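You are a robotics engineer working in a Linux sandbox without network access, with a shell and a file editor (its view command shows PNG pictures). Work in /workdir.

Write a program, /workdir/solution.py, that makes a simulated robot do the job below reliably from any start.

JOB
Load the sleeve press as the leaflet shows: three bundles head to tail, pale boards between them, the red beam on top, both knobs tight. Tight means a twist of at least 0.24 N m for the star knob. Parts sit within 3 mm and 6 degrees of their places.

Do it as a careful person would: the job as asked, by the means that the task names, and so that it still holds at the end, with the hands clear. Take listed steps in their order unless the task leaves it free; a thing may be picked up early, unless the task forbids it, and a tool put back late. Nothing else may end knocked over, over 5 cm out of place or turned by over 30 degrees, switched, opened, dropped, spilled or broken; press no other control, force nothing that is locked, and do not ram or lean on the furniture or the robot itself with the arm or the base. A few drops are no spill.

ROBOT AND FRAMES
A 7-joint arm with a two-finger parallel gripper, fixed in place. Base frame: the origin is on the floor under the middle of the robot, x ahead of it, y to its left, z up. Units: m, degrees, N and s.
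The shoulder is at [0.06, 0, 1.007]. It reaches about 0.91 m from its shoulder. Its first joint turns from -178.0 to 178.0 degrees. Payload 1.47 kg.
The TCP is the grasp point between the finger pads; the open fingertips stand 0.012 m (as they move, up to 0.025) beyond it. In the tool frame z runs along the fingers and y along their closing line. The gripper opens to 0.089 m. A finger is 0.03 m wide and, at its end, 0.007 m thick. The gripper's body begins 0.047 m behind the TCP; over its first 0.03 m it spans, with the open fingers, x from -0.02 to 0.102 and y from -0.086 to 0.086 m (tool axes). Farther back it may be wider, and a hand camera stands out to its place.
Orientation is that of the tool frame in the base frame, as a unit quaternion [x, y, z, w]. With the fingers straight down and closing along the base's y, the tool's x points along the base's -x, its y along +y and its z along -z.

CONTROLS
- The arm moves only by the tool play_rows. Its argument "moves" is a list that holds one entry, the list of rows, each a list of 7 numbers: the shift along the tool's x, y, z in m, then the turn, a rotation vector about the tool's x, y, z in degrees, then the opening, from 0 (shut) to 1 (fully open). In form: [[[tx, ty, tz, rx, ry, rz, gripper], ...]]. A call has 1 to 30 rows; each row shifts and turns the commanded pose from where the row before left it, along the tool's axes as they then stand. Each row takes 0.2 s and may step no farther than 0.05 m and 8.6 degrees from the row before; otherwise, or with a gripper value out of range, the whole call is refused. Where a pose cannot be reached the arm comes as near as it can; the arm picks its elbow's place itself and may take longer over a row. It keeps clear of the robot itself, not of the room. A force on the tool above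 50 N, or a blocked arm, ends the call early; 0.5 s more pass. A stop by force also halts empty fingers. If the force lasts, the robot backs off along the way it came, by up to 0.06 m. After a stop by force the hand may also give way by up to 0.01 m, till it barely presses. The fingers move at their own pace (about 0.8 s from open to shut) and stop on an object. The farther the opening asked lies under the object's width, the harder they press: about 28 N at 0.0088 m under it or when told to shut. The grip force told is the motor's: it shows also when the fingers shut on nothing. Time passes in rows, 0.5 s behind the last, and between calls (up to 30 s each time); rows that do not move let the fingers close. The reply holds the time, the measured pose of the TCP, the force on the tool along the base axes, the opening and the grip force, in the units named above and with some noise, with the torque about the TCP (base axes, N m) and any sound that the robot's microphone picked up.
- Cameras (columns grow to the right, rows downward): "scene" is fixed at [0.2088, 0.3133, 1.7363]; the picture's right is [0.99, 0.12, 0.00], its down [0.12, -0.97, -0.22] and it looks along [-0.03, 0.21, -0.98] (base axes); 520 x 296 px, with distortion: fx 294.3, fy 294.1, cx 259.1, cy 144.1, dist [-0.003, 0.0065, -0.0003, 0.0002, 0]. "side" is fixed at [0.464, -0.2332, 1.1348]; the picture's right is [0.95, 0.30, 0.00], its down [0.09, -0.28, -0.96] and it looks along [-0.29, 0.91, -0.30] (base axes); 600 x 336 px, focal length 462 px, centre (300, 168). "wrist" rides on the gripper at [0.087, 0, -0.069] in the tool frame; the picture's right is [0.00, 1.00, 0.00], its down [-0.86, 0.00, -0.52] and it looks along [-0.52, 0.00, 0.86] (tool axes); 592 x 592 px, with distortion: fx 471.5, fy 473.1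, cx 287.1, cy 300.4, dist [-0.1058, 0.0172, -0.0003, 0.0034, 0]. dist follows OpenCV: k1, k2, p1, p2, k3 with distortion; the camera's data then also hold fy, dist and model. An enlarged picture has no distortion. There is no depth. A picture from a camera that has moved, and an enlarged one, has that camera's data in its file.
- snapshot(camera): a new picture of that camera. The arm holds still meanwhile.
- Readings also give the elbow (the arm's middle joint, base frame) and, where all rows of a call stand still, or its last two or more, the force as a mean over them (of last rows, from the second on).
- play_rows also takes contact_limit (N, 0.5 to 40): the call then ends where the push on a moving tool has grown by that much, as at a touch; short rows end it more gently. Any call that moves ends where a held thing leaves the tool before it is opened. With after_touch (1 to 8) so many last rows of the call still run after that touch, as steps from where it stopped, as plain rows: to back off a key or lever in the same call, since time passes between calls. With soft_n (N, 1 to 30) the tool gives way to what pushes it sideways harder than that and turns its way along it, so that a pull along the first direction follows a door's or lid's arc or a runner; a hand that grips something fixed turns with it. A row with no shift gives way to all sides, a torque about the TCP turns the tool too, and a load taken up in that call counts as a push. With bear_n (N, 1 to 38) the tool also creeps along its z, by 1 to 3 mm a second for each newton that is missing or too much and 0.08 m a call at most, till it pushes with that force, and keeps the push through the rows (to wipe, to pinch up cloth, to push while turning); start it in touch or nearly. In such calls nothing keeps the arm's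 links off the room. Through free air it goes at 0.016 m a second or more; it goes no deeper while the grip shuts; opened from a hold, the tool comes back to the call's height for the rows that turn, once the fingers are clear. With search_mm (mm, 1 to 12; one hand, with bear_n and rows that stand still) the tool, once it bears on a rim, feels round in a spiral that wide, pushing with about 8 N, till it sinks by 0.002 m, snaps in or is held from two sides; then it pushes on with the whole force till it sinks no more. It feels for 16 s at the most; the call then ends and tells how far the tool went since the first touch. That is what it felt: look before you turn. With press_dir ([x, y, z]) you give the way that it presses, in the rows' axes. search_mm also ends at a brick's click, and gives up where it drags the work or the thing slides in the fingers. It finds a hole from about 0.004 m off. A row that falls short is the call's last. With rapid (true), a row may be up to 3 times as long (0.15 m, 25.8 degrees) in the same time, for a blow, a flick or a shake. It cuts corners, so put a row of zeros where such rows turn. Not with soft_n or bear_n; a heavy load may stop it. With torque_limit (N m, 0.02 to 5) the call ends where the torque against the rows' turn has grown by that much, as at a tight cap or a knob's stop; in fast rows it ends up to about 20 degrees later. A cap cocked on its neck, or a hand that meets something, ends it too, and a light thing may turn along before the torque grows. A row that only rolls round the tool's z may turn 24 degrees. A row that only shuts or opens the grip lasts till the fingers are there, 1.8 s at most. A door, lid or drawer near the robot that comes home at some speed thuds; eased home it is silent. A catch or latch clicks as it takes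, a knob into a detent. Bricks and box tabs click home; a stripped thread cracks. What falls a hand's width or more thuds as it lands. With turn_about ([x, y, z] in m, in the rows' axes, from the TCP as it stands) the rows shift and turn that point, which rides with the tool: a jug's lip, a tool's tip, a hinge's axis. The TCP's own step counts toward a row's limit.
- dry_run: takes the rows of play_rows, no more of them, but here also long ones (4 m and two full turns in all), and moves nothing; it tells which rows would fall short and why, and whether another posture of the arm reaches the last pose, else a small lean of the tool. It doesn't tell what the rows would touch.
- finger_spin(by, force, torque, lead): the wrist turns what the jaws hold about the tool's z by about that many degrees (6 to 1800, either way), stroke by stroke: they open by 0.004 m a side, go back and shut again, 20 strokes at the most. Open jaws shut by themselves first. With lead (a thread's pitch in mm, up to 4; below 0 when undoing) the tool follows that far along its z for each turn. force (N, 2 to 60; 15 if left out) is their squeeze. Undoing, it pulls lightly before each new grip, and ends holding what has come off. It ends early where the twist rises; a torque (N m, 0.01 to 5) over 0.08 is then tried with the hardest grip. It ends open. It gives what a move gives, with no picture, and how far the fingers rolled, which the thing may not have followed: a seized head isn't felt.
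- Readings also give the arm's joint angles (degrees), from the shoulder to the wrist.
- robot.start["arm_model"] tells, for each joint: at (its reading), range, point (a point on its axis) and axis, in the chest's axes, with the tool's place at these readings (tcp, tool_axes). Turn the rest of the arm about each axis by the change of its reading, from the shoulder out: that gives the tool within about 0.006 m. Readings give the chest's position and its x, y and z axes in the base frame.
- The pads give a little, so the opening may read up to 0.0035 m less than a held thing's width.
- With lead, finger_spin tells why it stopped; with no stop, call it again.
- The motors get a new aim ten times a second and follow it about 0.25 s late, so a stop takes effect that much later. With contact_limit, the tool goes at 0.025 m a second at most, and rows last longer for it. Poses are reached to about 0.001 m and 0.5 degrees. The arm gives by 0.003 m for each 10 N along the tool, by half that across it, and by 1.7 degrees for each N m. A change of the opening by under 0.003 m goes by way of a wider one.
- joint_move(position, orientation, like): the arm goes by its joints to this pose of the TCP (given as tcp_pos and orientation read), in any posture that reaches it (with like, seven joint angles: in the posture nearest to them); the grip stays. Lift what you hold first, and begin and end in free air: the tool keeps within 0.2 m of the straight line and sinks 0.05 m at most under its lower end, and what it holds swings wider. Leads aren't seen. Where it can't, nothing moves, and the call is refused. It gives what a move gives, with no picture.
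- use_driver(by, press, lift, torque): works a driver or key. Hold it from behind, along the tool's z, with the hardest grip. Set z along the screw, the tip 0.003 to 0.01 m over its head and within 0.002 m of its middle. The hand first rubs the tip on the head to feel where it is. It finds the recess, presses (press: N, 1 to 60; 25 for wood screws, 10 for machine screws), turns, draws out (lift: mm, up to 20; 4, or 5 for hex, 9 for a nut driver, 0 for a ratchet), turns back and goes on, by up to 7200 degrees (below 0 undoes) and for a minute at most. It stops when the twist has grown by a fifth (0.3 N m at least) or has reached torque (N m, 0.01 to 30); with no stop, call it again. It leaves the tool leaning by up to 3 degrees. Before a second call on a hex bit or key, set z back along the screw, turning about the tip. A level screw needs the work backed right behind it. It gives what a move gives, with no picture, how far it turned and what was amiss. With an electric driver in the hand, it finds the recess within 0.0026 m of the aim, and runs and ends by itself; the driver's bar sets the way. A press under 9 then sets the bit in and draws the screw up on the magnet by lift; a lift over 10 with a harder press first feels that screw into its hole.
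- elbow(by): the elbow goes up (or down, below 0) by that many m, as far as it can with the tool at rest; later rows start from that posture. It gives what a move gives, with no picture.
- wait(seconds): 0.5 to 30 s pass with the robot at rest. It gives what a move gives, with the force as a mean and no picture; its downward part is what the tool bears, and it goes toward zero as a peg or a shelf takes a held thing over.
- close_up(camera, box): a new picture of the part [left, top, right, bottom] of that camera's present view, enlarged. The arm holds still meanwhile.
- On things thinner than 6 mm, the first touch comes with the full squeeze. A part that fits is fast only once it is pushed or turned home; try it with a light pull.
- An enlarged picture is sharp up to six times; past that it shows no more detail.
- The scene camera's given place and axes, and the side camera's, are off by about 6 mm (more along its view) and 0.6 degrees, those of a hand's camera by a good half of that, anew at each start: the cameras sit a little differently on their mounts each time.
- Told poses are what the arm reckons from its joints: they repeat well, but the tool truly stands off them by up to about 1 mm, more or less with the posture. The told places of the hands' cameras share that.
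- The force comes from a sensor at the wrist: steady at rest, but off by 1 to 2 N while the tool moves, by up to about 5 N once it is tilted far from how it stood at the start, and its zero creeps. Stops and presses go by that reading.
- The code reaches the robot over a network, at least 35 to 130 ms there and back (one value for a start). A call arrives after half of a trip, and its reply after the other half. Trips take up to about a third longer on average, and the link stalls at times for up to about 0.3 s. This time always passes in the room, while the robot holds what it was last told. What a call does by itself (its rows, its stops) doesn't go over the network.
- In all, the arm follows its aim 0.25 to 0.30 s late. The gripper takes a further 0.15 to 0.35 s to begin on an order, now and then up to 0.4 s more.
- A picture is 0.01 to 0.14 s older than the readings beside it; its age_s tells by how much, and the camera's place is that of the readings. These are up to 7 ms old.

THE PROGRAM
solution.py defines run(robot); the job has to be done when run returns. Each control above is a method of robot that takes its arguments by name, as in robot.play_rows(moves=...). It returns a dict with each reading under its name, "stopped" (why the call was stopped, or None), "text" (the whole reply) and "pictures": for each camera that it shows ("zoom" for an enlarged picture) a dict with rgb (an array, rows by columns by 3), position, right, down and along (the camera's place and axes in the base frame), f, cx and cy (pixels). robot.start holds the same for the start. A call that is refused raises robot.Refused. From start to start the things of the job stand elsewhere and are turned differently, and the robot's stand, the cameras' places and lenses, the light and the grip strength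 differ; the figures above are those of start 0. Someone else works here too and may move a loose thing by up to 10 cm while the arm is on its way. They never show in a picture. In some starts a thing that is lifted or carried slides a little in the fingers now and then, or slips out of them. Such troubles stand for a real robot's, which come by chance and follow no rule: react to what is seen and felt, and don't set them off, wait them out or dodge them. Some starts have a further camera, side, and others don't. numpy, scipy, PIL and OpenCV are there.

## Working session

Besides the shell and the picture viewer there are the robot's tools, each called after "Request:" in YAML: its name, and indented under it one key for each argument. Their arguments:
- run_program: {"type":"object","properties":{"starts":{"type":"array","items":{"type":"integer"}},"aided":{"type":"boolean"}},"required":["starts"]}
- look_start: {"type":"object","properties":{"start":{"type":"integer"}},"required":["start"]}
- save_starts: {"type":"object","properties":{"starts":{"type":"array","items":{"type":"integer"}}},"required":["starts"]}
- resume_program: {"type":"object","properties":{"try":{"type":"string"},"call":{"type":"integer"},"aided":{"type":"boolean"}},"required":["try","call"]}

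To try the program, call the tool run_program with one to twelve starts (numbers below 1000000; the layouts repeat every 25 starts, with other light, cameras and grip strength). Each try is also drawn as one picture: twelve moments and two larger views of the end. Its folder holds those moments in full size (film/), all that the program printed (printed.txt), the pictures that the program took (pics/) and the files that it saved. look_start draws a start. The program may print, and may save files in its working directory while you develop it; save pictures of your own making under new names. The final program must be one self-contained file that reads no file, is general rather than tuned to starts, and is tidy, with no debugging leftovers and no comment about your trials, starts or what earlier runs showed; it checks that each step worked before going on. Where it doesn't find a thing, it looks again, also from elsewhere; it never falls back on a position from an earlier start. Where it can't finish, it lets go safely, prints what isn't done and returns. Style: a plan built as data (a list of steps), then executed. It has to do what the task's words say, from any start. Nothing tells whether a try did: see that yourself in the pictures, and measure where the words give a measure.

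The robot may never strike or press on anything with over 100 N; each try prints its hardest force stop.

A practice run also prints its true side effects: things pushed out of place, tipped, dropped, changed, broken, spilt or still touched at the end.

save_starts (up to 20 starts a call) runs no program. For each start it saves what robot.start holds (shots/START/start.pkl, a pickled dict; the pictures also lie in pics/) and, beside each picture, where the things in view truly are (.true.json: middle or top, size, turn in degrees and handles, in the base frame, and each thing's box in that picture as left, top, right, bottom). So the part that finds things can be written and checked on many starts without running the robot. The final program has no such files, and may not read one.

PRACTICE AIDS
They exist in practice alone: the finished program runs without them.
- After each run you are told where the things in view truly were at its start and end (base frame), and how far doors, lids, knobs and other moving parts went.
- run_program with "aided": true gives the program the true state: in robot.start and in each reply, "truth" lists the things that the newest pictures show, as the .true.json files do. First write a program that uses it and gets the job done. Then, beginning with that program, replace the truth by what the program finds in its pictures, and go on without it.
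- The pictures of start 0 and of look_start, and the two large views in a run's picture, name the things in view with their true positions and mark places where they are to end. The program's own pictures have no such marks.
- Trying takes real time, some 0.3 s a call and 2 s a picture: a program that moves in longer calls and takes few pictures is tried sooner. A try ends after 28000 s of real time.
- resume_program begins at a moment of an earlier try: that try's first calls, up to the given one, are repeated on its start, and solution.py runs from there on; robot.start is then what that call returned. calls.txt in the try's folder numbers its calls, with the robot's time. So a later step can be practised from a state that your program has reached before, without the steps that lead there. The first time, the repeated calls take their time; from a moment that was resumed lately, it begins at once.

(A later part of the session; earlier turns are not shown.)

```bash
cd /workdir && cat src/c_vision.py src/d_arm.py
```

```text
# ------------------------------------------------------------------------------------ vision


class View:
    """A picture with its camera. mount is the camera's true pose within the told one."""

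    def __init__(self, picture, mount=np.eye(4)):
        axes = np.column_stack([picture["right"], picture["down"], picture["along"]])
        self.told = frame(Rotation.from_matrix(axes).as_matrix(), picture["position"])
        self.mount = mount
        self.focal = np.array([picture["f"], picture.get("fy", picture["f"])])
        self.centre = np.array([picture["cx"], picture["cy"]])
        self.dist = picture.get("dist", [0] * 5)
        self.rgb = cv2.GaussianBlur(np.float32(picture["rgb"]), (0, 0), 0.7) + 8
        self.clear = np.pad(np.ones(np.array(self.rgb.shape[:2]) - 4, np.float32), 2)

    @property
    def pose(self):
        return self.told @ self.mount

    def project(self, points):
        local = carry(inverse(self.pose), points)
        x, y = np.clip(local[:, :2] / np.maximum(local[:, 2:], 1e-3), -1.3, 1.3).T
        k1, k2, p1, p2, k3 = self.dist
        r = x * x + y * y
        swell = 1 + r * (k1 + r * (k2 + r * k3))
        return self.centre + self.focal * np.c_[x * swell + 2 * p1 * x * y + p2 * (r + 2 * x * x),
                                                y * swell + 2 * p2 * x * y + p1 * (r + 2 * y * y)]

    def hide_fingers(self, tool, opening):
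        tip = fingertip(opening)
        for side in (-1, 1):
            corners = [(x, side * (opening / 2 + y), z)
                       for z, thick in ((tip + 0.001, 0.009), (-0.01, 0.028), (-0.04, 0.045))
                       for x in (-0.017, 0.017) for y in (-0.0005, thick)]
            hull = cv2.convexHull(np.int32(self.project(carry(tool, corners))))
            cv2.fillConvexPoly(self.clear, hull, 0)

    def sample(self, pixels):
        """The colours at a grid of pixels, and which of them show the room."""
        pixels = np.float32(pixels)
        return (cv2.remap(self.rgb, pixels, None, cv2.INTER_LINEAR, borderMode=cv2.BORDER_REPLICATE),
                cv2.remap(self.clear, pixels, None, cv2.INTER_NEAREST) > 0.5)

    def from_above(self, pose, half, step):
        """The logarithm of the colours on a square of the pose's xy plane; rows run along y."""
        ticks = np.arange(-half, half + 1) * step
        grid = np.stack([*np.meshgrid(ticks, ticks), np.zeros((len(ticks),) * 2)], -1)
        rgb, clear = self.sample(self.project(carry(pose, grid.reshape(-1, 3))).reshape(*grid.shape[:2], 2))
        return np.log(rgb), clear


@dataclass
class Edges:
    """The points of a border that are in view, each with the nearest edge in the picture."""
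    view: View
    points: np.ndarray
    outward: np.ndarray
    pixels: np.ndarray
    normals: np.ndarray
    found: np.ndarray

    def misses(self, pose):
        apart = self.view.project(carry(pose, self.points)) - self.pixels
        return np.sum(apart * self.normals, 1) * self.found


def find_edges(view, kind, pose, reach):
    """Searches across the border, up to reach pixels either way."""
    points, outward, colour, side = np.split(kind.edges, [3, 6, 9], axis=1)
    pixels = view.project(carry(pose, points))
    along = view.project(carry(pose, points + 1e-4 * np.cross(UP, outward))) - pixels
    along /= np.linalg.norm(along, axis=1, keepdims=True) + 1e-12
    normals = np.c_[-along[:, 1], along[:, 0]]
    side_shown = np.sum((view.project(carry(pose, points - side * UP)) - pixels) * normals, 1)
    steps = np.arange(-reach - 4, reach + 4.1, 0.25)
    lines = pixels[:, None] + steps[:, None] * normals[:, None]
    rgb, clear = view.sample(lines)
    rgb = (rgb + view.sample(lines + along[:, None])[0] + view.sample(lines - along[:, None])[0]) / 3
    fall = -10 * gaussian_filter1d(rgb, 3, axis=1, order=1) / gaussian_filter1d(rgb, 16, axis=1)
    fall = np.sum(fall * colour[:, None], 2) * clear
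    peaks = (fall >= np.roll(fall, 1, 1)) & (fall > np.roll(fall, -1, 1)) & (abs(steps) <= reach)
    strength = peaks * fall
    best = np.arange(len(points)), np.argmax(strength * (1 - 0.6 * abs(steps) / reach), 1)
    keep = clear[:, abs(steps) <= 3].all(1) & (side_shown < 1.2)
    return Edges(view, points[keep], outward[keep], lines[best][keep], normals[keep],
                 strength[best][keep] > 0.04)


def solve(misses, start, scale, weight):
    """Least squares that forgives misses far above scale and holds each unknown near zero."""
    def residuals(x):
        ratio = misses(x) / scale
        return np.r_[weight * scale * np.sign(ratio) * np.sqrt(np.log1p(ratio ** 2)), x]
    return least_squares(residuals, start, max_nfev=25).x


@dataclass
class Sighting:
    """A fitted pose, the share of the border that is in view, and the share of that which fits."""
    pose: np.ndarray
    seen: float
    match: float

    @property
    def sure(self):
        return self.seen > 0.25 and self.match > 0.6


# How far a fit may be expected to shift and turn a thing, along and about its own axes.
LYING = np.array([0.01, 0.01, 0.004, 0.3, 1, 8])
LEVEL = np.array([0.01, 0.01, 1e-6, 1e-3, 1e-3, 8])
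HELD = np.array([0.01, 0.002, 0.004, 0.1, 4, 4])


def fit(view, kind, guess, spread=LYING, reaches=(12, 6, 3, 2.5)):
    """Moves the thing from the guess till its border lies on the picture's edges."""
    change = np.zeros(6)
    for reach in reaches:
        edges = find_edges(view, kind, guess @ nudge(change * spread), reach)
        change = solve(lambda c: edges.misses(guess @ nudge(c * spread)), change, reach / 3, 0.4)
    pose = guess @ nudge(change * spread)
    fits = edges.found & (abs(edges.misses(pose)) < 1.7)
    ends = abs(edges.outward[:, 0]) > 0.7
    match = min(fits[group].sum() / max(group.sum(), 10) for group in (ends, ~ends))
    return Sighting(pose, len(fits) / len(kind.edges), match)


def candidates(view, kind, centre, radius, count):
    """The level poses round centre at which the thing's border shows the most contrast."""
    step = kind.grain
    half, margin = round(radius / step), round(np.hypot(*kind.size[:2]) / 2 / step) + 8
    colours, clear = view.from_above(level(centre), half + margin, step)
    edges = kind.edges[np.linspace(0, len(kind.edges) - 1, 48).astype(int)]
    planes = {tuple(weights): np.where(clear, colours @ np.float32(weights), np.nan)
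              for weights in edges[:, 6:9]}
    size = 2 * half + 1
    best, yaws = np.zeros((size, size)), np.zeros((size, size))
    for yaw in np.arange(0, kind.period, np.degrees(4 * step / kind.size[0])):
        turn = spin("z", yaw)
        total, seen = np.zeros((2, size, size), np.float32)
        for edge in edges:
            inner, outer = (np.rint(turn @ (edge[:3] + edge[3:6] * by) / step).astype(int) + margin
                            for by in (-1.7 * step, 1.7 * step + edge[9] / 5))
            plane = planes[tuple(edge[6:9])]
            contrast = (plane[inner[1]:, inner[0]:][:size, :size]
                        - plane[outer[1]:, outer[0]:][:size, :size])
            total += np.fmax(np.minimum(contrast / 0.3, 1), 0)
            seen += ~np.isnan(contrast)
        score = total / np.maximum(seen, 0.7 * len(edges))
        yaws[score > best] = yaw
        best = np.maximum(best, score)
    found = []
    while len(found) < count and best.max() > 0.45:
        row, column = np.unravel_index(best.argmax(), best.shape)
        found.append(level(centre + step * np.array([column - half, row - half, 0]), yaws[row, column]))
        cv2.circle(best, (int(column), int(row)), 14, 0, -1)
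    return found


def detect(view, kind, centre, radius, count=1):
    """The things of that kind that lie round centre, the clearest first."""
    fits = [fit(view, kind, pose) for pose in candidates(view, kind, centre, radius, count + 2)]
    return sorted((s for s in fits if s.sure), key=lambda s: -s.match - s.seen / 4)


def calibrate(borders, bed):
    """The wrist camera's mount that makes all views of the bed agree, and the pixels left over."""
    spread = np.array([0.005, 0.005, 0.005, 0.5, 0.5, 0.5, 0.02, 0.02, 5])

    def misses(x):
        change = x * spread
        for edges in borders:
            edges.view.mount = nudge(change[:6])
        pose = bed @ level((*change[6:8], 0), change[8])
        return np.concatenate([edges.misses(pose) for edges in borders])

    x = solve(misses, solve(misses, np.zeros(9), 20, 0.3), 2, 0.3)
    return nudge((x * spread)[:6]), np.mean(abs(misses(x)))


# --------------------------------------------------------------------------------------- arm

SHOULDER = np.array([0.06, 0.0, 1.007])
FULL_OPENING = 0.0887
REACH = 0.644
CAMERA = np.array([0.087, 0.0, -0.069])


class Setback(Exception):
    """A step didn't go as planned."""


def hand(heading, tilt=0.0):
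    """Tool axes for fingers that point down, with the camera towards heading and raised by tilt."""
    return spin("z", heading) @ np.diag([1.0, -1.0, -1.0]) @ spin("y", tilt)


def heading_of(tool):
    return np.degrees(np.arctan2(tool[0, 1], -tool[1, 1]))


def bearing(pose):
    return np.degrees(np.arctan2(pose[1, 3] - SHOULDER[1], pose[0, 3] - SHOULDER[0]))


def roll_of(tool):
    """About how far the last joint is turned."""
    return wrap(heading_of(tool) - bearing(tool))


def stretch(tool):
    """The distance that upper arm and forearm have to span; the wrist is offset by 0.076 m."""
    span = carry(tool, (0, 0, -0.247)) - SHOULDER
    along = span @ tool[:3, 2]
    return np.hypot(np.sqrt(span @ span - along ** 2) - 0.076, along)


def reachable(tool):
    return stretch(tool) <= REACH and abs(roll_of(tool)) < 160


def drawn_in(tool):
    """The pose itself or, if it is too far out, the nearest one in reach at that height."""
    inward = -0.002 * spin("z", bearing(tool))[:, 0]
    for _ in range(150):
        if stretch(tool) <= REACH + 0.002:
            break
        tool = shifted(tool, inward)
    return tool


def at_height(pose, z):
    return shifted(pose, (z - pose[2, 3]) * UP)


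def aimed_at(point, heading, tilt, distance):
    """The tool pose from which the wrist camera sees the point, a little above the fingers."""
    axes = hand(heading, tilt)
    return drawn_in(frame(axes, point - axes @ (CAMERA + distance * spin("y", -24)[:, 2])))


def hand_points(opening):
    """Points on the fingers, and points on the gripper's body and camera, in the tool frame."""
    def block(xs, ys, zs):
        axes = [np.linspace(a, b, int(np.ceil((b - a) / 0.006)) + 1) for a, b in (xs, ys, zs)]
        points = np.stack(np.meshgrid(*axes), -1).reshape(-1, 3)
        skin = np.any((points == points.min(0)) | (points == points.max(0)), 1)
        return np.r_[points[skin], points[skin] * [1, -1, 1]]

    y, tip = opening / 2, fingertip(opening)
    fingers = np.r_[block((-0.015, 0.015), (y, y + 0.007), (tip - 0.01, tip)),
                    block((-0.015, 0.015), (y, y + 0.013), (tip - 0.04, tip - 0.009))]
    body = np.r_[block((-0.015, 0.015), (y, y + 0.022), (tip - 0.052, tip - 0.042)),
                 block((-0.015, 0.015), (y, y + 0.031), (tip - 0.062, tip - 0.053)),
                 block((-0.008, 0.008), (y, y + 0.04), (tip - 0.07, tip - 0.063)),
                 block((-0.008, 0.008), (0.04, 0.057 + 0.66 * y), (tip - 0.082, tip - 0.071)),
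                 block((-0.026, 0.038), (0, 0.051), (-0.15, -0.046)),
                 block((-0.055, -0.026), (0, 0.019), (-0.116, -0.077)),
                 block((0.076, 0.1), (0, 0.015), (-0.08, -0.062)),
                 block((0.038, 0.112), (0, 0.015), (-0.1, -0.078))]
    return fingers, body


class Arm:
    """Moves given as poses, on top of the robot's rows."""

    def __init__(self, robot):
        self.robot = robot
        self.reply = robot.start
        self.opening = FULL_OPENING
        self.camera = inverse(self.pose) @ View(robot.start["pictures"]["wrist"]).told

    @property
    def pose(self):
        return frame(Rotation.from_quat(self.reply["orientation"]).as_matrix(), self.reply["tcp_pos"])

    @property
    def width(self):
        return self.reply["grip_width"]

    def do(self, control, **arguments):
        """Calls a control, and returns why it stopped early, if it did."""
        try:
            self.reply = getattr(self.robot, control)(**arguments)
        except self.robot.Refused as refusal:
            raise Setback(f"{control} was refused: {refusal}")
        stopped = self.reply["stopped"] or ""
        if "left the tool" in stopped:
            raise Setback("the part slipped out of the fingers")
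        return stopped

    def picture(self, camera):
        return self.robot.snapshot(camera=camera)["pictures"][camera]

    def play(self, poses, **limits):
        rows, before = [], self.pose
        for pose in poses:
            step = inverse(before) @ pose
            turn = Rotation.from_matrix(step[:3, :3]).as_rotvec(degrees=True)
            rows.append([*map(float, step[:3, 3]), *map(float, turn),
                         float(min(self.opening / FULL_OPENING, 1))])
            before = pose
        return self.do("play_rows", moves=[rows], **limits)

    def path(self, goal, step):
        """A straight line, on which the hand turns the way that keeps its last joint in range."""
        start = self.pose
        turn = wrap(bearing(goal) - bearing(start)) + roll_of(goal) - roll_of(start)
        lean, lean_at_goal = (spin("z", -heading_of(p)) @ p[:3, :3] for p in (start, goal))
        bend = Rotation.from_matrix(lean.T @ lean_at_goal).as_rotvec(degrees=True)
        shift = goal[:3, 3] - start[:3, 3]
        count = int(max(np.linalg.norm(shift) / step, (abs(turn) + np.linalg.norm(bend)) / 7)) + 1
        return [drawn_in(frame(spin("z", heading_of(start) + turn * part) @ lean
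                               @ Rotation.from_rotvec(bend * part, degrees=True).as_matrix(),
                               start[:3, 3] + shift * part))
                for part in np.arange(1, count + 1) / count]

    def move(self, goal, step=0.03):
        """Goes through free air to the goal."""
        for _ in range(6):
            poses = self.path(goal, step)
            stopped = self.play((poses + poses[-1:])[:30])
            if stopped:
                raise Setback(f"the arm was stopped: {stopped}")
            if gap(self.pose, poses[-1]) < 0.005 and twist(self.pose, poses[-1]) < 3:
                return
            if len(poses) <= 30:
                self.raise_elbow()
        raise Setback("a pose was out of reach")

    def settle(self, goal):
        """Goes to the goal as exactly as the arm can."""
        for _ in range(4):
            self.move(goal)
            if np.linalg.norm((self.pose - goal)[:3, 3]) < 0.0004 and twist(self.pose, goal) < 0.3:
                return

    def feel(self, goal, force):
        """Goes slowly towards the goal, and tells whether something was met on the way."""
        poses = self.path(goal, 0.005)
        return bool(self.play((poses + poses[-1:])[:30], contact_limit=force))

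    def grip(self, opening):
        self.opening = opening
        self.play([self.pose] * 2)

    def raise_elbow(self):
        self.do("elbow", by=0.3)

    def travel(self, goal, height):
        """Goes up to the height, across, and down to the goal."""
        height = max(height, min(self.pose[2, 3], goal[2, 3]))
        if self.pose[2, 3] < height - 0.005:
            self.move(at_height(self.pose, height), 0.02)
        if abs(self.reply["joint angles"][2]) > 45:
            self.raise_elbow()
        if goal[2, 3] < height - 0.005:
            self.move(at_height(goal, height))
        self.move(goal)
```

```bash
cd /workdir && cat src/e_job.py
```

```text
# --------------------------------------------------------------------------------------- job

TABLE_GUESS = 0.74        # where the search for the kit begins; the bed's height is then felt
TIGHT = 0.35              # N m, well over the 0.24 N m that count as tight
ATTEMPTS = 6

# The kit, in the press frame.
KIT_TOP, RAIL_TOP, TABLE_TOP = -0.016, -0.006, -0.028
FIXTURES = ([((0, -0.03, KIT_TOP), KIT.size), ((0, 0, TABLE_TOP), (2, 2)), ((0, 0, 0), BED.size)]
            + [((x, 0, ROD_HEIGHT), (0.008, 0.008)) for x in (-ROD_X, ROD_X)]
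            + [((x, y, RAIL_TOP), (length, 0.01))
               for x, length in ((-0.22, 0.15), (0.175, 0.05)) for y in (-0.03, 0.07)]
            + [((0, y + 0.02, TABLE_TOP + 1.4 * (y - 0.14)), (0.8, 0.04))     # the leaning leaflet
               for y in (0.18, 0.22, 0.26, 0.30, 0.34)])
SUPPLY = {BUNDLE: 3, BOARD: 2, BEAM: 1, KNOB: 2}

# Where a part may be laid down for a new grip: x, y, the height of its foot, and yaw.
RESTS = {BUNDLE: [(x, -0.148, KIT_TOP, 0) for x in (0, -0.19, 0.19)],
         BOARD: [(-0.177, 0.02, RAIL_TOP, 90), (-0.262, 0.02, RAIL_TOP, 90), (-0.1, -0.14, KIT_TOP, 0)],
         BEAM: [(0.175, 0.02, RAIL_TOP, 90), (0.1, -0.14, KIT_TOP, 0)],
         KNOB: [(x, -0.13, KIT_TOP, 0) for x in (0.15, 0.05, -0.05)]}

# Views: the x and y looked at, the hand's heading and tilt, and the distance.
OVERVIEWS = [(-0.17, -0.03, 90, 28, 0.40), (0.17, -0.03, 90, 28, 0.40)]
OUTER_VIEWS = [(0, -0.16, 90, 20, 0.36), (-0.32, -0.08, 90, 28, 0.36), (0.33, -0.05, 90, 20, 0.36),
               (0, 0.09, 180, 20, 0.32)]
BED_VIEWS = [(0, 0, 45, 28, 0.28), (0, 0, 135, 20, 0.28), (0, 0, 220, 15, 0.27), (0, 0, 180, 20, 0.27)]

# Grips, the best first: the hand's tilt, the pads' offset from the part's middle towards the
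# camera, and how far the fingers reach below its top. The tilt lifts the camera over the rods.
GRIPS = {BUNDLE: [(tilt, 0, depth) for depth in (0.017, 0.012) for tilt in (13, 20, 27, 35)],
         BOARD: [(tilt, offset, depth) for depth in (0.016, 0.008) for offset in (0.026, 0.014, 0.036)
                 for tilt in (20, 25, 30, 35)],
         BEAM: [(tilt, offset, 0.014) for offset in (0.025, 0.012, 0.034) for tilt in (8, 14, 22, 30)],
         KNOB: [(tilt, 0, 0.013) for tilt in (0, 1, 2, 3, 4, 10, 20, 30)]}


@dataclass(eq=False)
class Thing:
    kind: Kind
    pose: np.ndarray


@dataclass
class Grip:
    """A way to take a part and the place that it can be brought to that way."""
    tool: np.ndarray      # in the part's frame
    opening: float
    place: np.ndarray


def tool_on(kind, way, tilt, offset, depth):
    tip, (sin, cos) = fingertip(kind.width), (np.sin(np.radians(tilt)), np.cos(np.radians(tilt)))
    origin = (offset - (tip - 0.006) * sin, 0, tip * cos + 0.015 * sin - depth)
    return level((0, 0, 0), way) @ frame(hand(0, tilt), origin)


def clearance(points, pose, size):
    """How far the points keep from a block that reaches down from this top face."""
    local = carry(inverse(pose), points)
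    return np.max(np.c_[abs(local[:, :2]) - np.array(size[:2]) / 2, local[:, 2]], 1).min()


def spine(thing):
    """Points along a thing's middle line."""
    half = (thing.kind.size[0] - thing.kind.size[1]) / 2
    return carry(thing.pose, np.linspace((-half, 0, 0), (half, 0, 0), 15))


def overlap(a, b):
    apart = np.linalg.norm((spine(a)[:, None] - spine(b))[..., :2], axis=2).min()
    return apart < 0.3 * (a.kind.size[1] + b.kind.size[1])


class Job:
    def __init__(self, robot):
        self.arm = Arm(robot)
        self.mount = np.eye(4)
        self.press = None
        self.loose = []       # the parts known to lie about
        self.stack = []       # the parts in the press, from the bed up
        self.held = None      # the part in the fingers, with its pose in the tool frame
        self.knobs = {}       # the knobs that are on their rods, by side

    # ---- looking

    def look(self):
        view = View(self.arm.picture("wrist"), self.mount)
        view.hide_fingers(self.tool_in(view), self.arm.width)
        return view

    def tool_in(self, view):
        """The tool's pose when the picture was taken."""
        return view.told @ inverse(self.arm.camera)

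    def look_from(self, x, y, heading, tilt, distance):
        self.arm.opening = FULL_OPENING
        self.travel(aimed_at(carry(self.press, (x, y, 0)), yaw_of(self.press) + heading, tilt, distance))
        return self.look()

    def travel(self, goal):
        self.arm.travel(goal, self.travel_height)

    @property
    def travel_height(self):
        return self.press[2, 3] + ROD_HEIGHT + (0.06 if self.knobs else 0.046)

    def facing_robot(self, pose):
        """The level pose whose y points away from the robot."""
        away = bearing(pose) - 90
        return level(pose[:3, 3], away + wrap(yaw_of(pose) - away, 180))

    def find_kit(self):
        """Finds the bed roughly: the kit board from the scene camera, then the bed from the wrist."""
        for swing in (0, -50, 100):
            if swing:
                pivot = level(SHOULDER)
                self.arm.move(pivot @ level((0, 0, 0), swing) @ inverse(pivot) @ self.arm.pose)
            scene = View(self.arm.picture("scene"))
            for kit in candidates(scene, KIT, np.r_[SHOULDER[:2], TABLE_GUESS + KIT.size[2]], 0.85, 2):
                self.press = self.facing_robot(kit) @ level((0, 0.03, -KIT_TOP))
                beds = detect(self.look_from(0, 0, 90, 28, 0.36), BED, self.press[:3, 3], 0.12)
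                if beds:
                    self.press = self.facing_robot(beds[0].pose)
                    return
        raise Setback("the press wasn't found")

    def measure_press(self):
        """Feels the bed's height, and fits the camera's mount and the bed's place to several views."""
        self.arm.opening = 0
        touch = self.press @ tool_on(KNOB, 180, 20, 0.01, 0)
        self.travel(shifted(touch, 0.02 * UP))
        if not self.arm.feel(shifted(touch, -0.02 * UP), 3):
            raise Setback("the bed wasn't felt")
        height = carry(self.arm.pose, (-0.015, 0, fingertip(0)))[2]
        self.arm.move(shifted(self.arm.pose, 0.02 * UP))

        views = [self.look_from(*view) for view in OVERVIEWS + BED_VIEWS]
        beds = [detect(view, BED, self.press[:3, 3], 0.03) for view in views]
        borders = [find_edges(view, BED, bed[0].pose, 2) for view, bed in zip(views, beds) if bed]
        if len(borders) < 4:
            raise Setback("the bed wasn't seen well")
        self.mount, error = calibrate(borders, at_height(self.press, height))
        for view in views:
            view.mount = self.mount
        # The last view has the posture in which parts are put in, so the arm's own errors cancel.
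        bed = fit(views[-1], BED, at_height(self.press, height), LEVEL, (20, 12, 6, 3, 2.5))
        if error > 1.5 or not bed.sure:
            raise Setback("the views of the bed disagree")
        self.press = self.facing_robot(bed.pose)
        self.list_parts(views[:len(OVERVIEWS)])

    def wanted(self, kind):
        """How many parts of that kind should still lie about."""
        return SUPPLY[kind] - sum(thing.kind is kind for thing in [*self.stack, *self.knobs.values()])

    def list_parts(self, views):
        """Notes the loose parts in the views; of two that overlap, the better fit counts."""
        sightings = []
        for view in views:
            for kind in filter(self.wanted, SUPPLY):
                top = self.press[2, 3] + kind.size[2] + RESTS[kind][0][2]
                eye, along = view.pose[:3, 3], view.pose[:3, 2]
                centre = eye + along * (top - eye[2]) / along[2]
                sightings += [(kind, s) for s in detect(view, kind, centre, 0.24, self.wanted(kind))]
        self.loose = []
        for kind, sighting in sorted(sightings, key=lambda s: -s[1].match - s[1].seen / 4):
            thing = Thing(kind, self.resting(kind, sighting.pose))
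            if (sum(other.kind is kind for other in self.loose) < self.wanted(kind)
                    and carry(inverse(self.press), thing.pose[:3, 3])[1] < 0.18
                    and not any(overlap(thing, other) for other in self.loose + self.stack)):
                self.loose.append(thing)

    def survey(self):
        """Looks over the kit, and farther round it as long as a part is missing."""
        views = [self.look_from(*view) for view in OVERVIEWS]
        self.list_parts(views)
        for view in OUTER_VIEWS:
            if len(self.loose) < sum(map(self.wanted, SUPPLY)):
                views.append(self.look_from(*view))
                self.list_parts(views)

    def resting(self, kind, pose):
        """A pose that is nearly flat on the kit, its rails or the table is taken to be so."""
        if slant_of(pose) < 2.5:
            pose = level(pose[:3, 3], yaw_of(pose))
            for support in (KIT_TOP, TABLE_TOP, *[RAIL_TOP] * (kind in (BOARD, BEAM))):
                top = self.press[2, 3] + support + kind.size[2]
                if abs(pose[2, 3] - top) < 0.0045:
                    return at_height(pose, top)
        return pose

    def follow(self, thing):
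        """Measures a loose part anew in a wrist picture, and returns how far it was off."""
        view = self.look()
        sighting = fit(view, thing.kind, thing.pose)
        if sighting.match < 0.8:
            sighting = max([sighting, *detect(view, thing.kind, thing.pose[:3, 3], 0.03)],
                           key=lambda s: s.match)
        if not sighting.sure:
            raise Setback(f"the {thing.kind.name} is no longer where it was")
        pose = self.resting(thing.kind, sighting.pose)
        if not np.allclose(pose, sighting.pose):
            pose = fit(view, thing.kind, pose, LEVEL, (3, 2.5)).pose
        turn = yaw_of(pose) - yaw_of(thing.pose)
        pose = pose @ level((0, 0, 0), wrap(turn, thing.kind.period) - turn)
        off = np.linalg.norm(carry(pose, thing.kind.edges[:, :3])
                             - carry(thing.pose, thing.kind.edges[:, :3]), axis=1).max()
        thing.pose = pose
        return off

    def measure_held(self):
        """Measures how the part sits in the fingers."""
        kind, view = self.held.kind, self.look()
        if abs(self.arm.width - kind.width) > 0.006:
            raise Setback(f"the {kind.name} isn't between the fingers")
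        guess = self.tool_in(view) @ self.held.pose
        sighting = fit(view, kind, guess, HELD)
        if sighting.match < 0.8:
            slid = [guess @ nudge((x, 0, 0, 0, pitch, 0)) for x in (-0.008, 0, 0.008) for pitch in (-6, 0, 6)]
            sighting = max([sighting, *(fit(view, kind, pose, HELD, (24, 12, 6, 3, 2.5)) for pose in slid)],
                           key=lambda s: s.match)
        if sighting.match < 0.5:
            raise Setback(f"the {kind.name} can't be made out in the fingers")
        self.held.pose = inverse(self.tool_in(view)) @ sighting.pose

    # ---- planning grips

    def is_free(self, tool, opening, part):
        """Whether the hand can come down to this pose without touching anything but the part."""
        blocks = [(self.press @ level(top), size) for top, size in FIXTURES]
        for thing in self.loose + self.stack:
            if thing is not part and thing.kind is BUNDLE:
                blocks += [(thing.pose @ level((x, 0, 0)), (0.03, 0.045 + 0.2 * x))
                           for x in (-0.06, -0.03, 0, 0.03, 0.06)]
            elif thing is not part:
                blocks.append((thing.pose, thing.kind.size))
        fingers, body = (carry(tool, points) for points in hand_points(opening))
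        return all(clearance(fingers, *block) > 0.001 and clearance(body, *block) > 0.003
                   for block in blocks)

    def plan_grip(self, part, places):
        """The best grip that takes the part to one of the places, or None."""
        kind = part.kind
        ways = np.arange(0, 360, 15) if kind is KNOB else (0, 180)
        for shape in GRIPS[kind]:
            for spare in (0.016, 0.009):
                options = []
                for way in ways:
                    tool = tool_on(kind, way, *shape)
                    for place in places:
                        put = place @ tool
                        if kind is KNOB:
                            place = place @ level((0, 0, 0), bearing(put) - heading_of(put))
                            put = place @ tool
                        take = part.pose @ tool
                        over = shifted(put, self.entry_rise(kind, place) * UP)
                        if all(map(reachable, (take, shifted(take, 0.03 * UP), put, over))):
                            cost = abs(roll_of(take)) + 3 * abs(wrap(heading_of(put) - yaw_of(self.press) - 170))
                            options.append((cost, take, put, Grip(tool, kind.width + spare, place)))
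                for _, take, put, grip in sorted(options, key=lambda option: option[0]):
                    if all(self.is_free(pose, opening, part) for pose in (take, put)
                           for opening in (kind.width, grip.opening)):
                        return grip
        return None

    def entry_rise(self, kind, place):
        """How far above its place a part is lined up: just over the rods if it goes onto them."""
        if kind in (BOARD, BEAM) and gap(place, self.press) < 0.01:
            return self.press[2, 3] + ROD_HEIGHT + 0.005 + kind.size[2] - place[2, 3]
        return 0.004 if kind is KNOB else 0.012

    def rests(self, part):
        """The free places where the part may be laid down."""
        poses = [self.press @ level((x, y, foot + part.kind.size[2]), yaw + way)
                 for x, y, foot, yaw in RESTS[part.kind] for way in (0, 180)]
        outline = part.kind.edges[:, :3] - 0.005 * UP
        return [pose for pose in poses
                if all(clearance(carry(pose, outline), other.pose, other.kind.size) > 0.004
                       and gap(pose, other.pose) > 0.03 for other in self.loose if other is not part)]

    # ---- handling

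    def pick(self, part, places):
        """Takes the part with a grip that suits one of the places, and returns that place."""
        arm, kind = self.arm, part.kind
        for rise in (0.10, 0.035):
            for _ in range(3):
                grip = self.plan_grip(part, places)
                if grip is None:
                    raise Setback(f"there is no room to grip the {kind.name}")
                arm.opening = grip.opening
                above = drawn_in(shifted(part.pose @ grip.tool, rise * UP))
                if gap(above, arm.pose) < 0.04 and twist(above, arm.pose) < 16:
                    arm.move(above)
                else:
                    self.travel(above)
                if self.follow(part) < 0.008:
                    break
        take = part.pose @ grip.tool
        arm.move(shifted(take, 0.028 * UP))
        if arm.feel(take, 5) and arm.pose[2, 3] > take[2, 3] + 0.003:
            raise Setback(f"the fingers met something beside the {kind.name}")
        lying = part.pose
        self.follow(part)
        shift = (inverse(lying) @ part.pose)[:2, 3]
        if np.linalg.norm(shift) > 0.004:
            raise Setback(f"the {kind.name} was moved")
        arm.grip(0)
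        self.loose.remove(part)
        self.held = Thing(kind, inverse(grip.tool))
        if abs(arm.width - kind.width) > 0.006:
            raise Setback(f"the fingers missed the {kind.name}")
        arm.move(shifted(arm.pose, 0.012 * UP), 0.004)
        return grip.place

    def tool_for(self, place):
        """The tool pose that brings the held part to the place."""
        if self.held.kind is not KNOB:
            return place @ inverse(self.held.pose)
        return shifted(self.arm.pose, place[:3, 3] - (self.arm.pose @ self.held.pose)[:3, 3])

    def line_up(self, place):
        """Brings the held part just over the place, allowing for how it sits in the fingers."""
        arm, kind = self.arm, self.held.kind
        entry = shifted(place, self.entry_rise(kind, place) * UP)
        over = at_height(entry @ inverse(self.held.pose), self.travel_height)
        self.travel(over)
        self.measure_held()
        for _ in range(3):
            if not self.is_free(self.tool_for(place), kind.width + 0.004, None):
                raise Setback(f"the {kind.name} has slid too far in the fingers")
            if kind is KNOB and slant_of(arm.pose @ self.held.pose) > 6:
                raise Setback("the knob sits askew in the fingers")
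            arm.settle(self.tool_for(entry))
            self.measure_held()
            now = arm.pose @ self.held.pose
            if gap(now, entry) < 0.0008 and (kind is KNOB or twist(now, entry) < 0.7):
                return
        if gap(now, entry) > 0.002:
            raise Setback(f"the {kind.name} can't be lined up")

    def lower(self, place):
        """Lowers the held part till it bears on something, and returns how far that is above the place."""
        arm = self.arm
        goal = shifted(self.tool_for(place), -0.004 * UP)
        arm.feel(goal, 4)
        return (arm.pose @ self.held.pose)[2, 3] - place[2, 3]

    def let_go(self):
        arm, kind = self.arm, self.held.kind
        thing = Thing(kind, arm.pose @ self.held.pose)
        self.held = None
        arm.grip(kind.width + 0.014)
        arm.move(shifted(arm.pose, 0.03 * UP), 0.01)
        return thing

    def lay_down(self, place):
        """Sets the held part down on the kit."""
        self.travel(shifted(place @ inverse(self.held.pose), 0.035 * UP))
        self.arm.feel(shifted(self.tool_for(place), -0.006 * UP), 4)
        self.loose.append(self.let_go())

    def fetch(self, kind, places):
        """Takes a loose part of that kind, if need be by way of a resting place, for one of the places."""
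        for _ in range(3):
            parts = sorted((part for part in self.loose if part.kind is kind), key=self.precedence)
            if not parts:
                raise Setback(f"no {kind.name} was found")
            for part in parts:
                if self.plan_grip(part, places):
                    return self.pick(part, places)
            for part in parts:
                rests = [rest for rest in self.rests(part) if gap(rest, part.pose) > 0.005]
                if self.plan_grip(part, rests):
                    self.lay_down(self.pick(part, rests))
                    break
        raise Setback(f"no {kind.name} can be gripped")

    def precedence(self, part):
        """Bundles are taken from left to right, other parts from the press outwards."""
        x = carry(inverse(self.press), part.pose[:3, 3])[0]
        return x if part.kind is BUNDLE else abs(x)

    def recover(self):
        """Frees the hand after a setback, and looks where the parts now are."""
        if self.press is None:
            return
        self.free_hand()
        self.survey()

    def free_hand(self):
        arm = self.arm
        arm.do("wait", seconds=0.5)
        if self.held and arm.width > 0.015:
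            rests = self.rests(self.held)
            self.lay_down(min(rests, key=lambda rest: abs(roll_of(rest @ inverse(self.held.pose)))))
        self.held = None
        arm.move(at_height(arm.pose, max(arm.pose[2, 3], self.travel_height)), 0.015)

    # ---- the steps

    def stack_up(self, kind, yaw=0):
        """Lays a part on the stack. A bundle's wide end points to yaw."""
        height = sum(thing.kind.size[2] for thing in self.stack) + kind.size[2]
        places = [self.press @ level((0, 0, height), turn) for turn in np.arange(yaw, yaw + 360, kind.period)]
        place = self.fetch(kind, places)
        self.line_up(place)
        short = self.lower(place)
        if short > 0.003:
            raise Setback(f"the {kind.name} stopped {short * 1000:.0f} mm above its place")
        thing = self.let_go()
        self.arm.move(at_height(self.arm.pose, self.travel_height))
        sighting = fit(self.look(), kind, place)
        self.stack.append(Thing(kind, place))

    def rod_top(self, side):
        return self.press @ level((side * ROD_X, 0, ROD_HEIGHT))

    def knob_gap(self, side):
        """How far the knob's foot is above the beam."""
        return self.knobs[side].pose[2, 3] - KNOB.size[2] - self.stack[-1].pose[2, 3]

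    def screw_on(self, side):
        """Sets a knob on a rod and runs it down to just above the beam."""
        arm = self.arm
        place = self.fetch(KNOB, [shifted(self.rod_top(side), KNOB.size[2] * UP)])
        self.line_up(place)
        self.lower(place)
        arm.play([arm.pose] * 5, bear_n=8, search_mm=4)
        knob = arm.pose @ self.held.pose
        if place[2, 3] - knob[2, 3] < 0.005:
            raise Setback("the knob didn't go onto the rod")
        self.knobs[side] = Thing(KNOB, knob)
        self.tools[side] = arm.pose
        self.held = None
        turn = 360 * (self.knob_gap(side) - 0.0012) / PITCH
        for _ in range(2):
            arm.do("finger_spin", by=turn / 2, lead=PITCH * 1000)
        self.tools[side] = arm.pose
        arm.opening = 0.052
        arm.move(shifted(arm.pose, 0.025 * UP), 0.01)

    def tighten(self, side):
        arm = self.arm
        tool = self.tools[side]
        arm.opening = 0.052
        self.travel(shifted(tool, 0.02 * UP))
        arm.settle(tool)
        for _ in range(2):
            arm.do("finger_spin", by=900, lead=PITCH * 1000, torque=TIGHT)
            if "torque asked for" in arm.reply["text"]:
                break
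        self.tools[side] = frame(tool[:3, :3], arm.pose[:3, 3])
        arm.move(shifted(arm.pose, 0.025 * UP), 0.01)

    def stand_clear(self):
        self.look_from(0, -0.05, 90, 20, 0.33)

    tools = {}


LEFT, RIGHT = -1, 1
PLAN = [
    ("find the press", Job.find_kit),
    ("measure the press", Job.measure_press),
    ("lay the first bundle, wide end to the right", Job.stack_up, BUNDLE, 0),
    ("lay the first board", Job.stack_up, BOARD),
    ("lay the second bundle, wide end to the left", Job.stack_up, BUNDLE, 180),
    ("lay the second board", Job.stack_up, BOARD),
    ("lay the third bundle, wide end to the right", Job.stack_up, BUNDLE, 0),
    ("lay the red beam", Job.stack_up, BEAM),
    ("screw on the left knob", Job.screw_on, LEFT),
    ("screw on the right knob", Job.screw_on, RIGHT),
    ("tighten the right knob", Job.tighten, RIGHT),
    ("tighten the left knob", Job.tighten, LEFT),
    ("check the right knob", Job.tighten, RIGHT),
    ("check the left knob", Job.tighten, LEFT),
    ("take the hand away", Job.stand_clear),
]


def carry_out(job, name, action, *arguments):
    """Does one step, with new tries after setbacks, and tells whether it worked."""
    for attempt in range(ATTEMPTS):
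        try:
            if attempt:
                job.recover()
            action(job, *arguments)
            return True
        except Setback as setback:
            print(f"{name}: {setback}")
    return False


def run(robot):
    job = Job(robot)
    for number, step in enumerate(PLAN):
        if not carry_out(job, *step):
            carry_out(job, "let go", Job.free_hand)
            print("Not done:", "; ".join(name for name, *_ in PLAN[number:]))
            return
    print("The press is loaded and both knobs are tight.")
```

```bash
cd /workdir && cat dbg.py && cat dv.py t1.py && ls runs runs/018_start4
```

```text
# ---- dev hooks
import time as _t, sys as _sys
_LOG=open('dbg.txt','w',buffering=1); _J=[None]
def _p(*a): print(*a,file=_LOG)
def _f(pose):
    j=_J[0]
    if j is not None and j.press is not None: pose=inverse(j.press)@pose
    e=Rotation.from_matrix(pose[:3,:3]).as_euler('ZYX',degrees=True)
    return '[%.1f %.1f %.1f | %.1f p%.1f r%.1f]'%(*pose[:3,3]*1000,*e)
def _ft(pose):
    j=_J[0]
    if j is not None and j.press is not None: pose=inverse(j.press)@pose
    return '[%.1f %.1f %.1f | h%.1f t%.1f]'%(*pose[:3,3]*1000,heading_of(pose),np.degrees(np.arcsin(pose[2,0])))
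_init=Job.__init__
def _i(self,robot): _init(self,robot); _J[0]=self
Job.__init__=_i
_do=Arm.do; _N=[0]
_STD=('clock','tcp_pos','orientation','contact_force','wrist_torque','grip_width','finger_force','joint angles','elbow','chest position','chest axes','mean force','stops so far',"joints allow a turn about the tool's z of",'truth')
def _d(self,control,**k):
    try: return _do(self,control,**k)
    finally:
        _N[0]+=1; r=self.reply
        ex=' / '.join(l for l in r['text'].split('\n') if l.split(':')[0] not in _STD)
        f=_sys._getframe(1); names=[]
        while f and len(names)<4: names.append(f.f_code.co_name); f=f.f_back
        names=[n for n in names if n not in('play','_w','<listcomp>')]
        kk={a:(round(b,1) if isinstance(b,float) else b) for a,b in k.items() if a!='moves'}
        if control!='snapshot':
            _p(f"  {_N[0]} t{r['clock']:.0f} {'<'.join(names[:3])} {len(k['moves'][0]) if 'moves' in k else control} {kk or ''} {_ft(self.pose)} w{r['grip_width']*1000:.1f} F{r['contact_force']} J{np.round(r['joint angles']).astype(int).tolist()} S{stretch(self.pose):.3f} {ex[:260]}")
Arm.do=_d
_pic=Arm.picture
def _pc(self,cam):
    r=_pic(self,cam); _N[0]+=1
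    d=(View(r).told@inverse(self.camera)-self.pose)[:3,3]*1000
    _p(f"  {_N[0]} snapshot {cam} {d.round(1) if cam=='wrist' and abs(d).max()>.25 else ''}"); return r
Arm.picture=_pc
def _wrap(name,show):
    f=getattr(Job,name)
    def _w(self,*a,**k):
        r=f(self,*a,**k); _p('>',name,show(self,r,*a)); return r
    setattr(Job,name,_w)
    for i,s in enumerate(PLAN):
        if s[1] is f: PLAN[i]=(s[0],_w,*s[2:])
_wrap('measure_press',lambda s,r:f"press {(s.press[:3,3]*1000).round(1)} {yaw_of(s.press):.2f} mount {(s.mount[:3,3]*1000).round(1)} {Rotation.from_matrix(s.mount[:3,:3]).as_rotvec(degrees=True).round(2)}")
_wrap('list_parts',lambda s,r,v:' '.join(t.kind.name+_f(t.pose) for t in s.loose))
_wrap('follow',lambda s,r,t:f"{t.kind.name} {_f(t.pose)} off {r*1000:.1f}")
_wrap('measure_held',lambda s,r:f"{s.held.kind.name} {_f(s.arm.pose@s.held.pose)} in hand {(s.held.pose[:3,3]*1000).round(1)}")
_wrap('lower',lambda s,r,p:f"short {r*1000:.1f} {_f(s.arm.pose@s.held.pose)}")
_fit=fit
def fit(view,kind,guess,*a,**k):
    r=_fit(view,kind,guess,*a,**k); n=_sys._getframe(1).f_code.co_name
    if n not in('detect','<listcomp>','<genexpr>'): _p(f"    fit {n} {kind.name} {_f(r.pose)} {r.seen:.2f}/{r.match:.2f}")
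    return r
_co=carry_out
def carry_out(job,name,*a):
    _p('=====',name); return _co(job,name,*a)
_print=print
def print(*a,**k):
    _print(*a,**k)
    if 'file' not in k: _print('!!!',*a,file=_LOG)
import json,glob,pickle,numpy as np,cv2
from scipy.spatial.transform import Rotation as Rot
def loadpic(f):
    c=json.load(open(f[:-4]+'.json'))
    c['rgb']=cv2.imread(f)[:,:,::-1].copy()
    return c
def run15():
    for d in sorted(glob.glob('runs/015_start*')):
        L=json.load(open(d+'/log.json')); P=sorted(glob.glob(d+'/pics/*wrist.png'))[1:]
        yield d,[(e,loadpic(p)) for e,p in zip(L,P)]
def things(s):
    th={}
    for f in glob.glob(f'shots/{s%25}/pics/*.true.json'):
        for t in json.load(open(f))['things']: th[(t['name'],tuple(t['centre']))]=t
    return list(th.values())
def kit(th):
    bm=[t for t in th if t['name']=='red beam'][0]
    yaw=bm['yaw']-90; R=Rot.from_euler('z',yaw,degrees=True).as_matrix()
    c=np.array(bm['centre'])-R@[0.175,0.02,0]; c[2]=0
    return yaw,(lambda x,y,z:c+R@[x,y,z])
from dv import *
from V import *
import time
def mkview(e,p,mount=np.eye(4)):
    v=View(p,mount); v.hide_fingers(frame(Rot.from_quat(e['q']).as_matrix(),e['tcp']),e['w']); return v
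def overlay(v,items,scale=1):
    im=np.clip(v.rgb-8,0,255)[:,:,::-1].copy(); im[v.clear<.5]+=(40,0,40); im=np.clip(im,0,255).astype(np.uint8)
    im=cv2.resize(im,None,fx=scale,fy=scale,interpolation=cv2.INTER_CUBIC)
    for kind,pose in items:
        E=find_edges(v,kind,pose,2); m=abs(E.misses(pose))
        for q in v.project(carry(pose,kind.edges[:,:3])): cv2.circle(im,tuple(np.int32((q+.5)*scale)),1,(255,0,0),-1)
        for q,mm in zip(E.pixels[E.found],m[E.found]): cv2.circle(im,tuple(np.int32((q+.5)*scale)),1,(0,255,0) if mm<1.2 else (0,0,255),-1)
    return im
def grid(ims,cols,f):
    ims=ims+[np.zeros_like(ims[0])]*(-len(ims)%cols)
    cv2.imwrite(f,np.vstack([np.hstack(ims[i:i+cols]) for i in range(0,len(ims),cols)]))
def calibrate(views,poses):
    bed=poses[0]; bed=level([*bed[:2,3],.768],yaw_of(bed))
    sets=[find_edges(v,BED,p,2) for v,p in zip(views,poses)]
    sc=np.array([.003,.003,.003,.35,.35,.35])
    def res(x):
        m=nudge(x[:6]*sc)
        for v in views: v.mount=m
        b=bed@nudge([x[6]*.01,x[7]*.01,0,0,0,x[8]])
        return np.concatenate([(e.misses(b)-x[9])*.15 for e in sets]+[x[:6]*.5])
    r=least_squares(res,np.zeros(10),loss='soft_l1',f_scale=.3); x=r.x; res(x)
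    b=bed@nudge([x[6]*.01,x[7]*.01,0,0,0,x[8]])
    return views[0].mount,b,x[:6]*sc,[np.sqrt(np.mean((e.misses(b)-x[9])**2)).round(2) for e in sets]+[x[9].round(2)]
def calib_run(d,L,verbose=True):
    yaw,K=kit(things(int(d.split('start')[1]))); views=[];poses=[]
    for e,p in L:
        if e['tag']!='cal': continue
        v=mkview(e,p); t=time.time()
        c=candidates(v,BED,K(.01,0.01,.768),.04,1)[0]; t1=time.time()
        c=level(c[:3,3],yaw+wrap(yaw_of(c)-yaw,180))
        s=fit(v,BED,c); views.append(v); poses.append(s.pose)
        if verbose: print('  ',((s.pose[:3,3]-K(0,0,.768))*1000).round(1),round(yaw_of(s.pose)-yaw,2),round(slant_of(s.pose),2),round(s.seen,2),round(s.match,2),round(t1-t,2),round(time.time()-t1,2))
    m,b,x,rms=calibrate(views,poses)
    tb=[t for t in L[0][0]['truth'] if 'bed' in t['name']][0]
    if verbose: print(d,'mount',(x[:3]*1000).round(1),x[3:].round(2),'bed err',((b[:2,3]-tb['centre'][:2])*1000).round(1),round(yaw_of(b)-yaw,2),rms)
    return m,b,views
if __name__=='__main__':
    for d,L in run15():
        m,b,views=calib_run(d,L)
        if '26' in d: grid([overlay(v,[(BED,b)]) for v in views]+[overlay(mkview(*L[7],m),[])],3,'/tmp/m.png')
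runs:
003_start7
004_start0
005_start0
006_start0
007_start0
008_start0
009_start0
010_start0
011_start0
012_start0
013_start0
014_start0
015_start26
015_start27
015_start32
015_start43
015_start45
015_start46
016_start0
017_start4
018_start4

runs/018_start4:
calls.txt
dbg.txt
film
film.png
pics
printed.txt
solution.py
```

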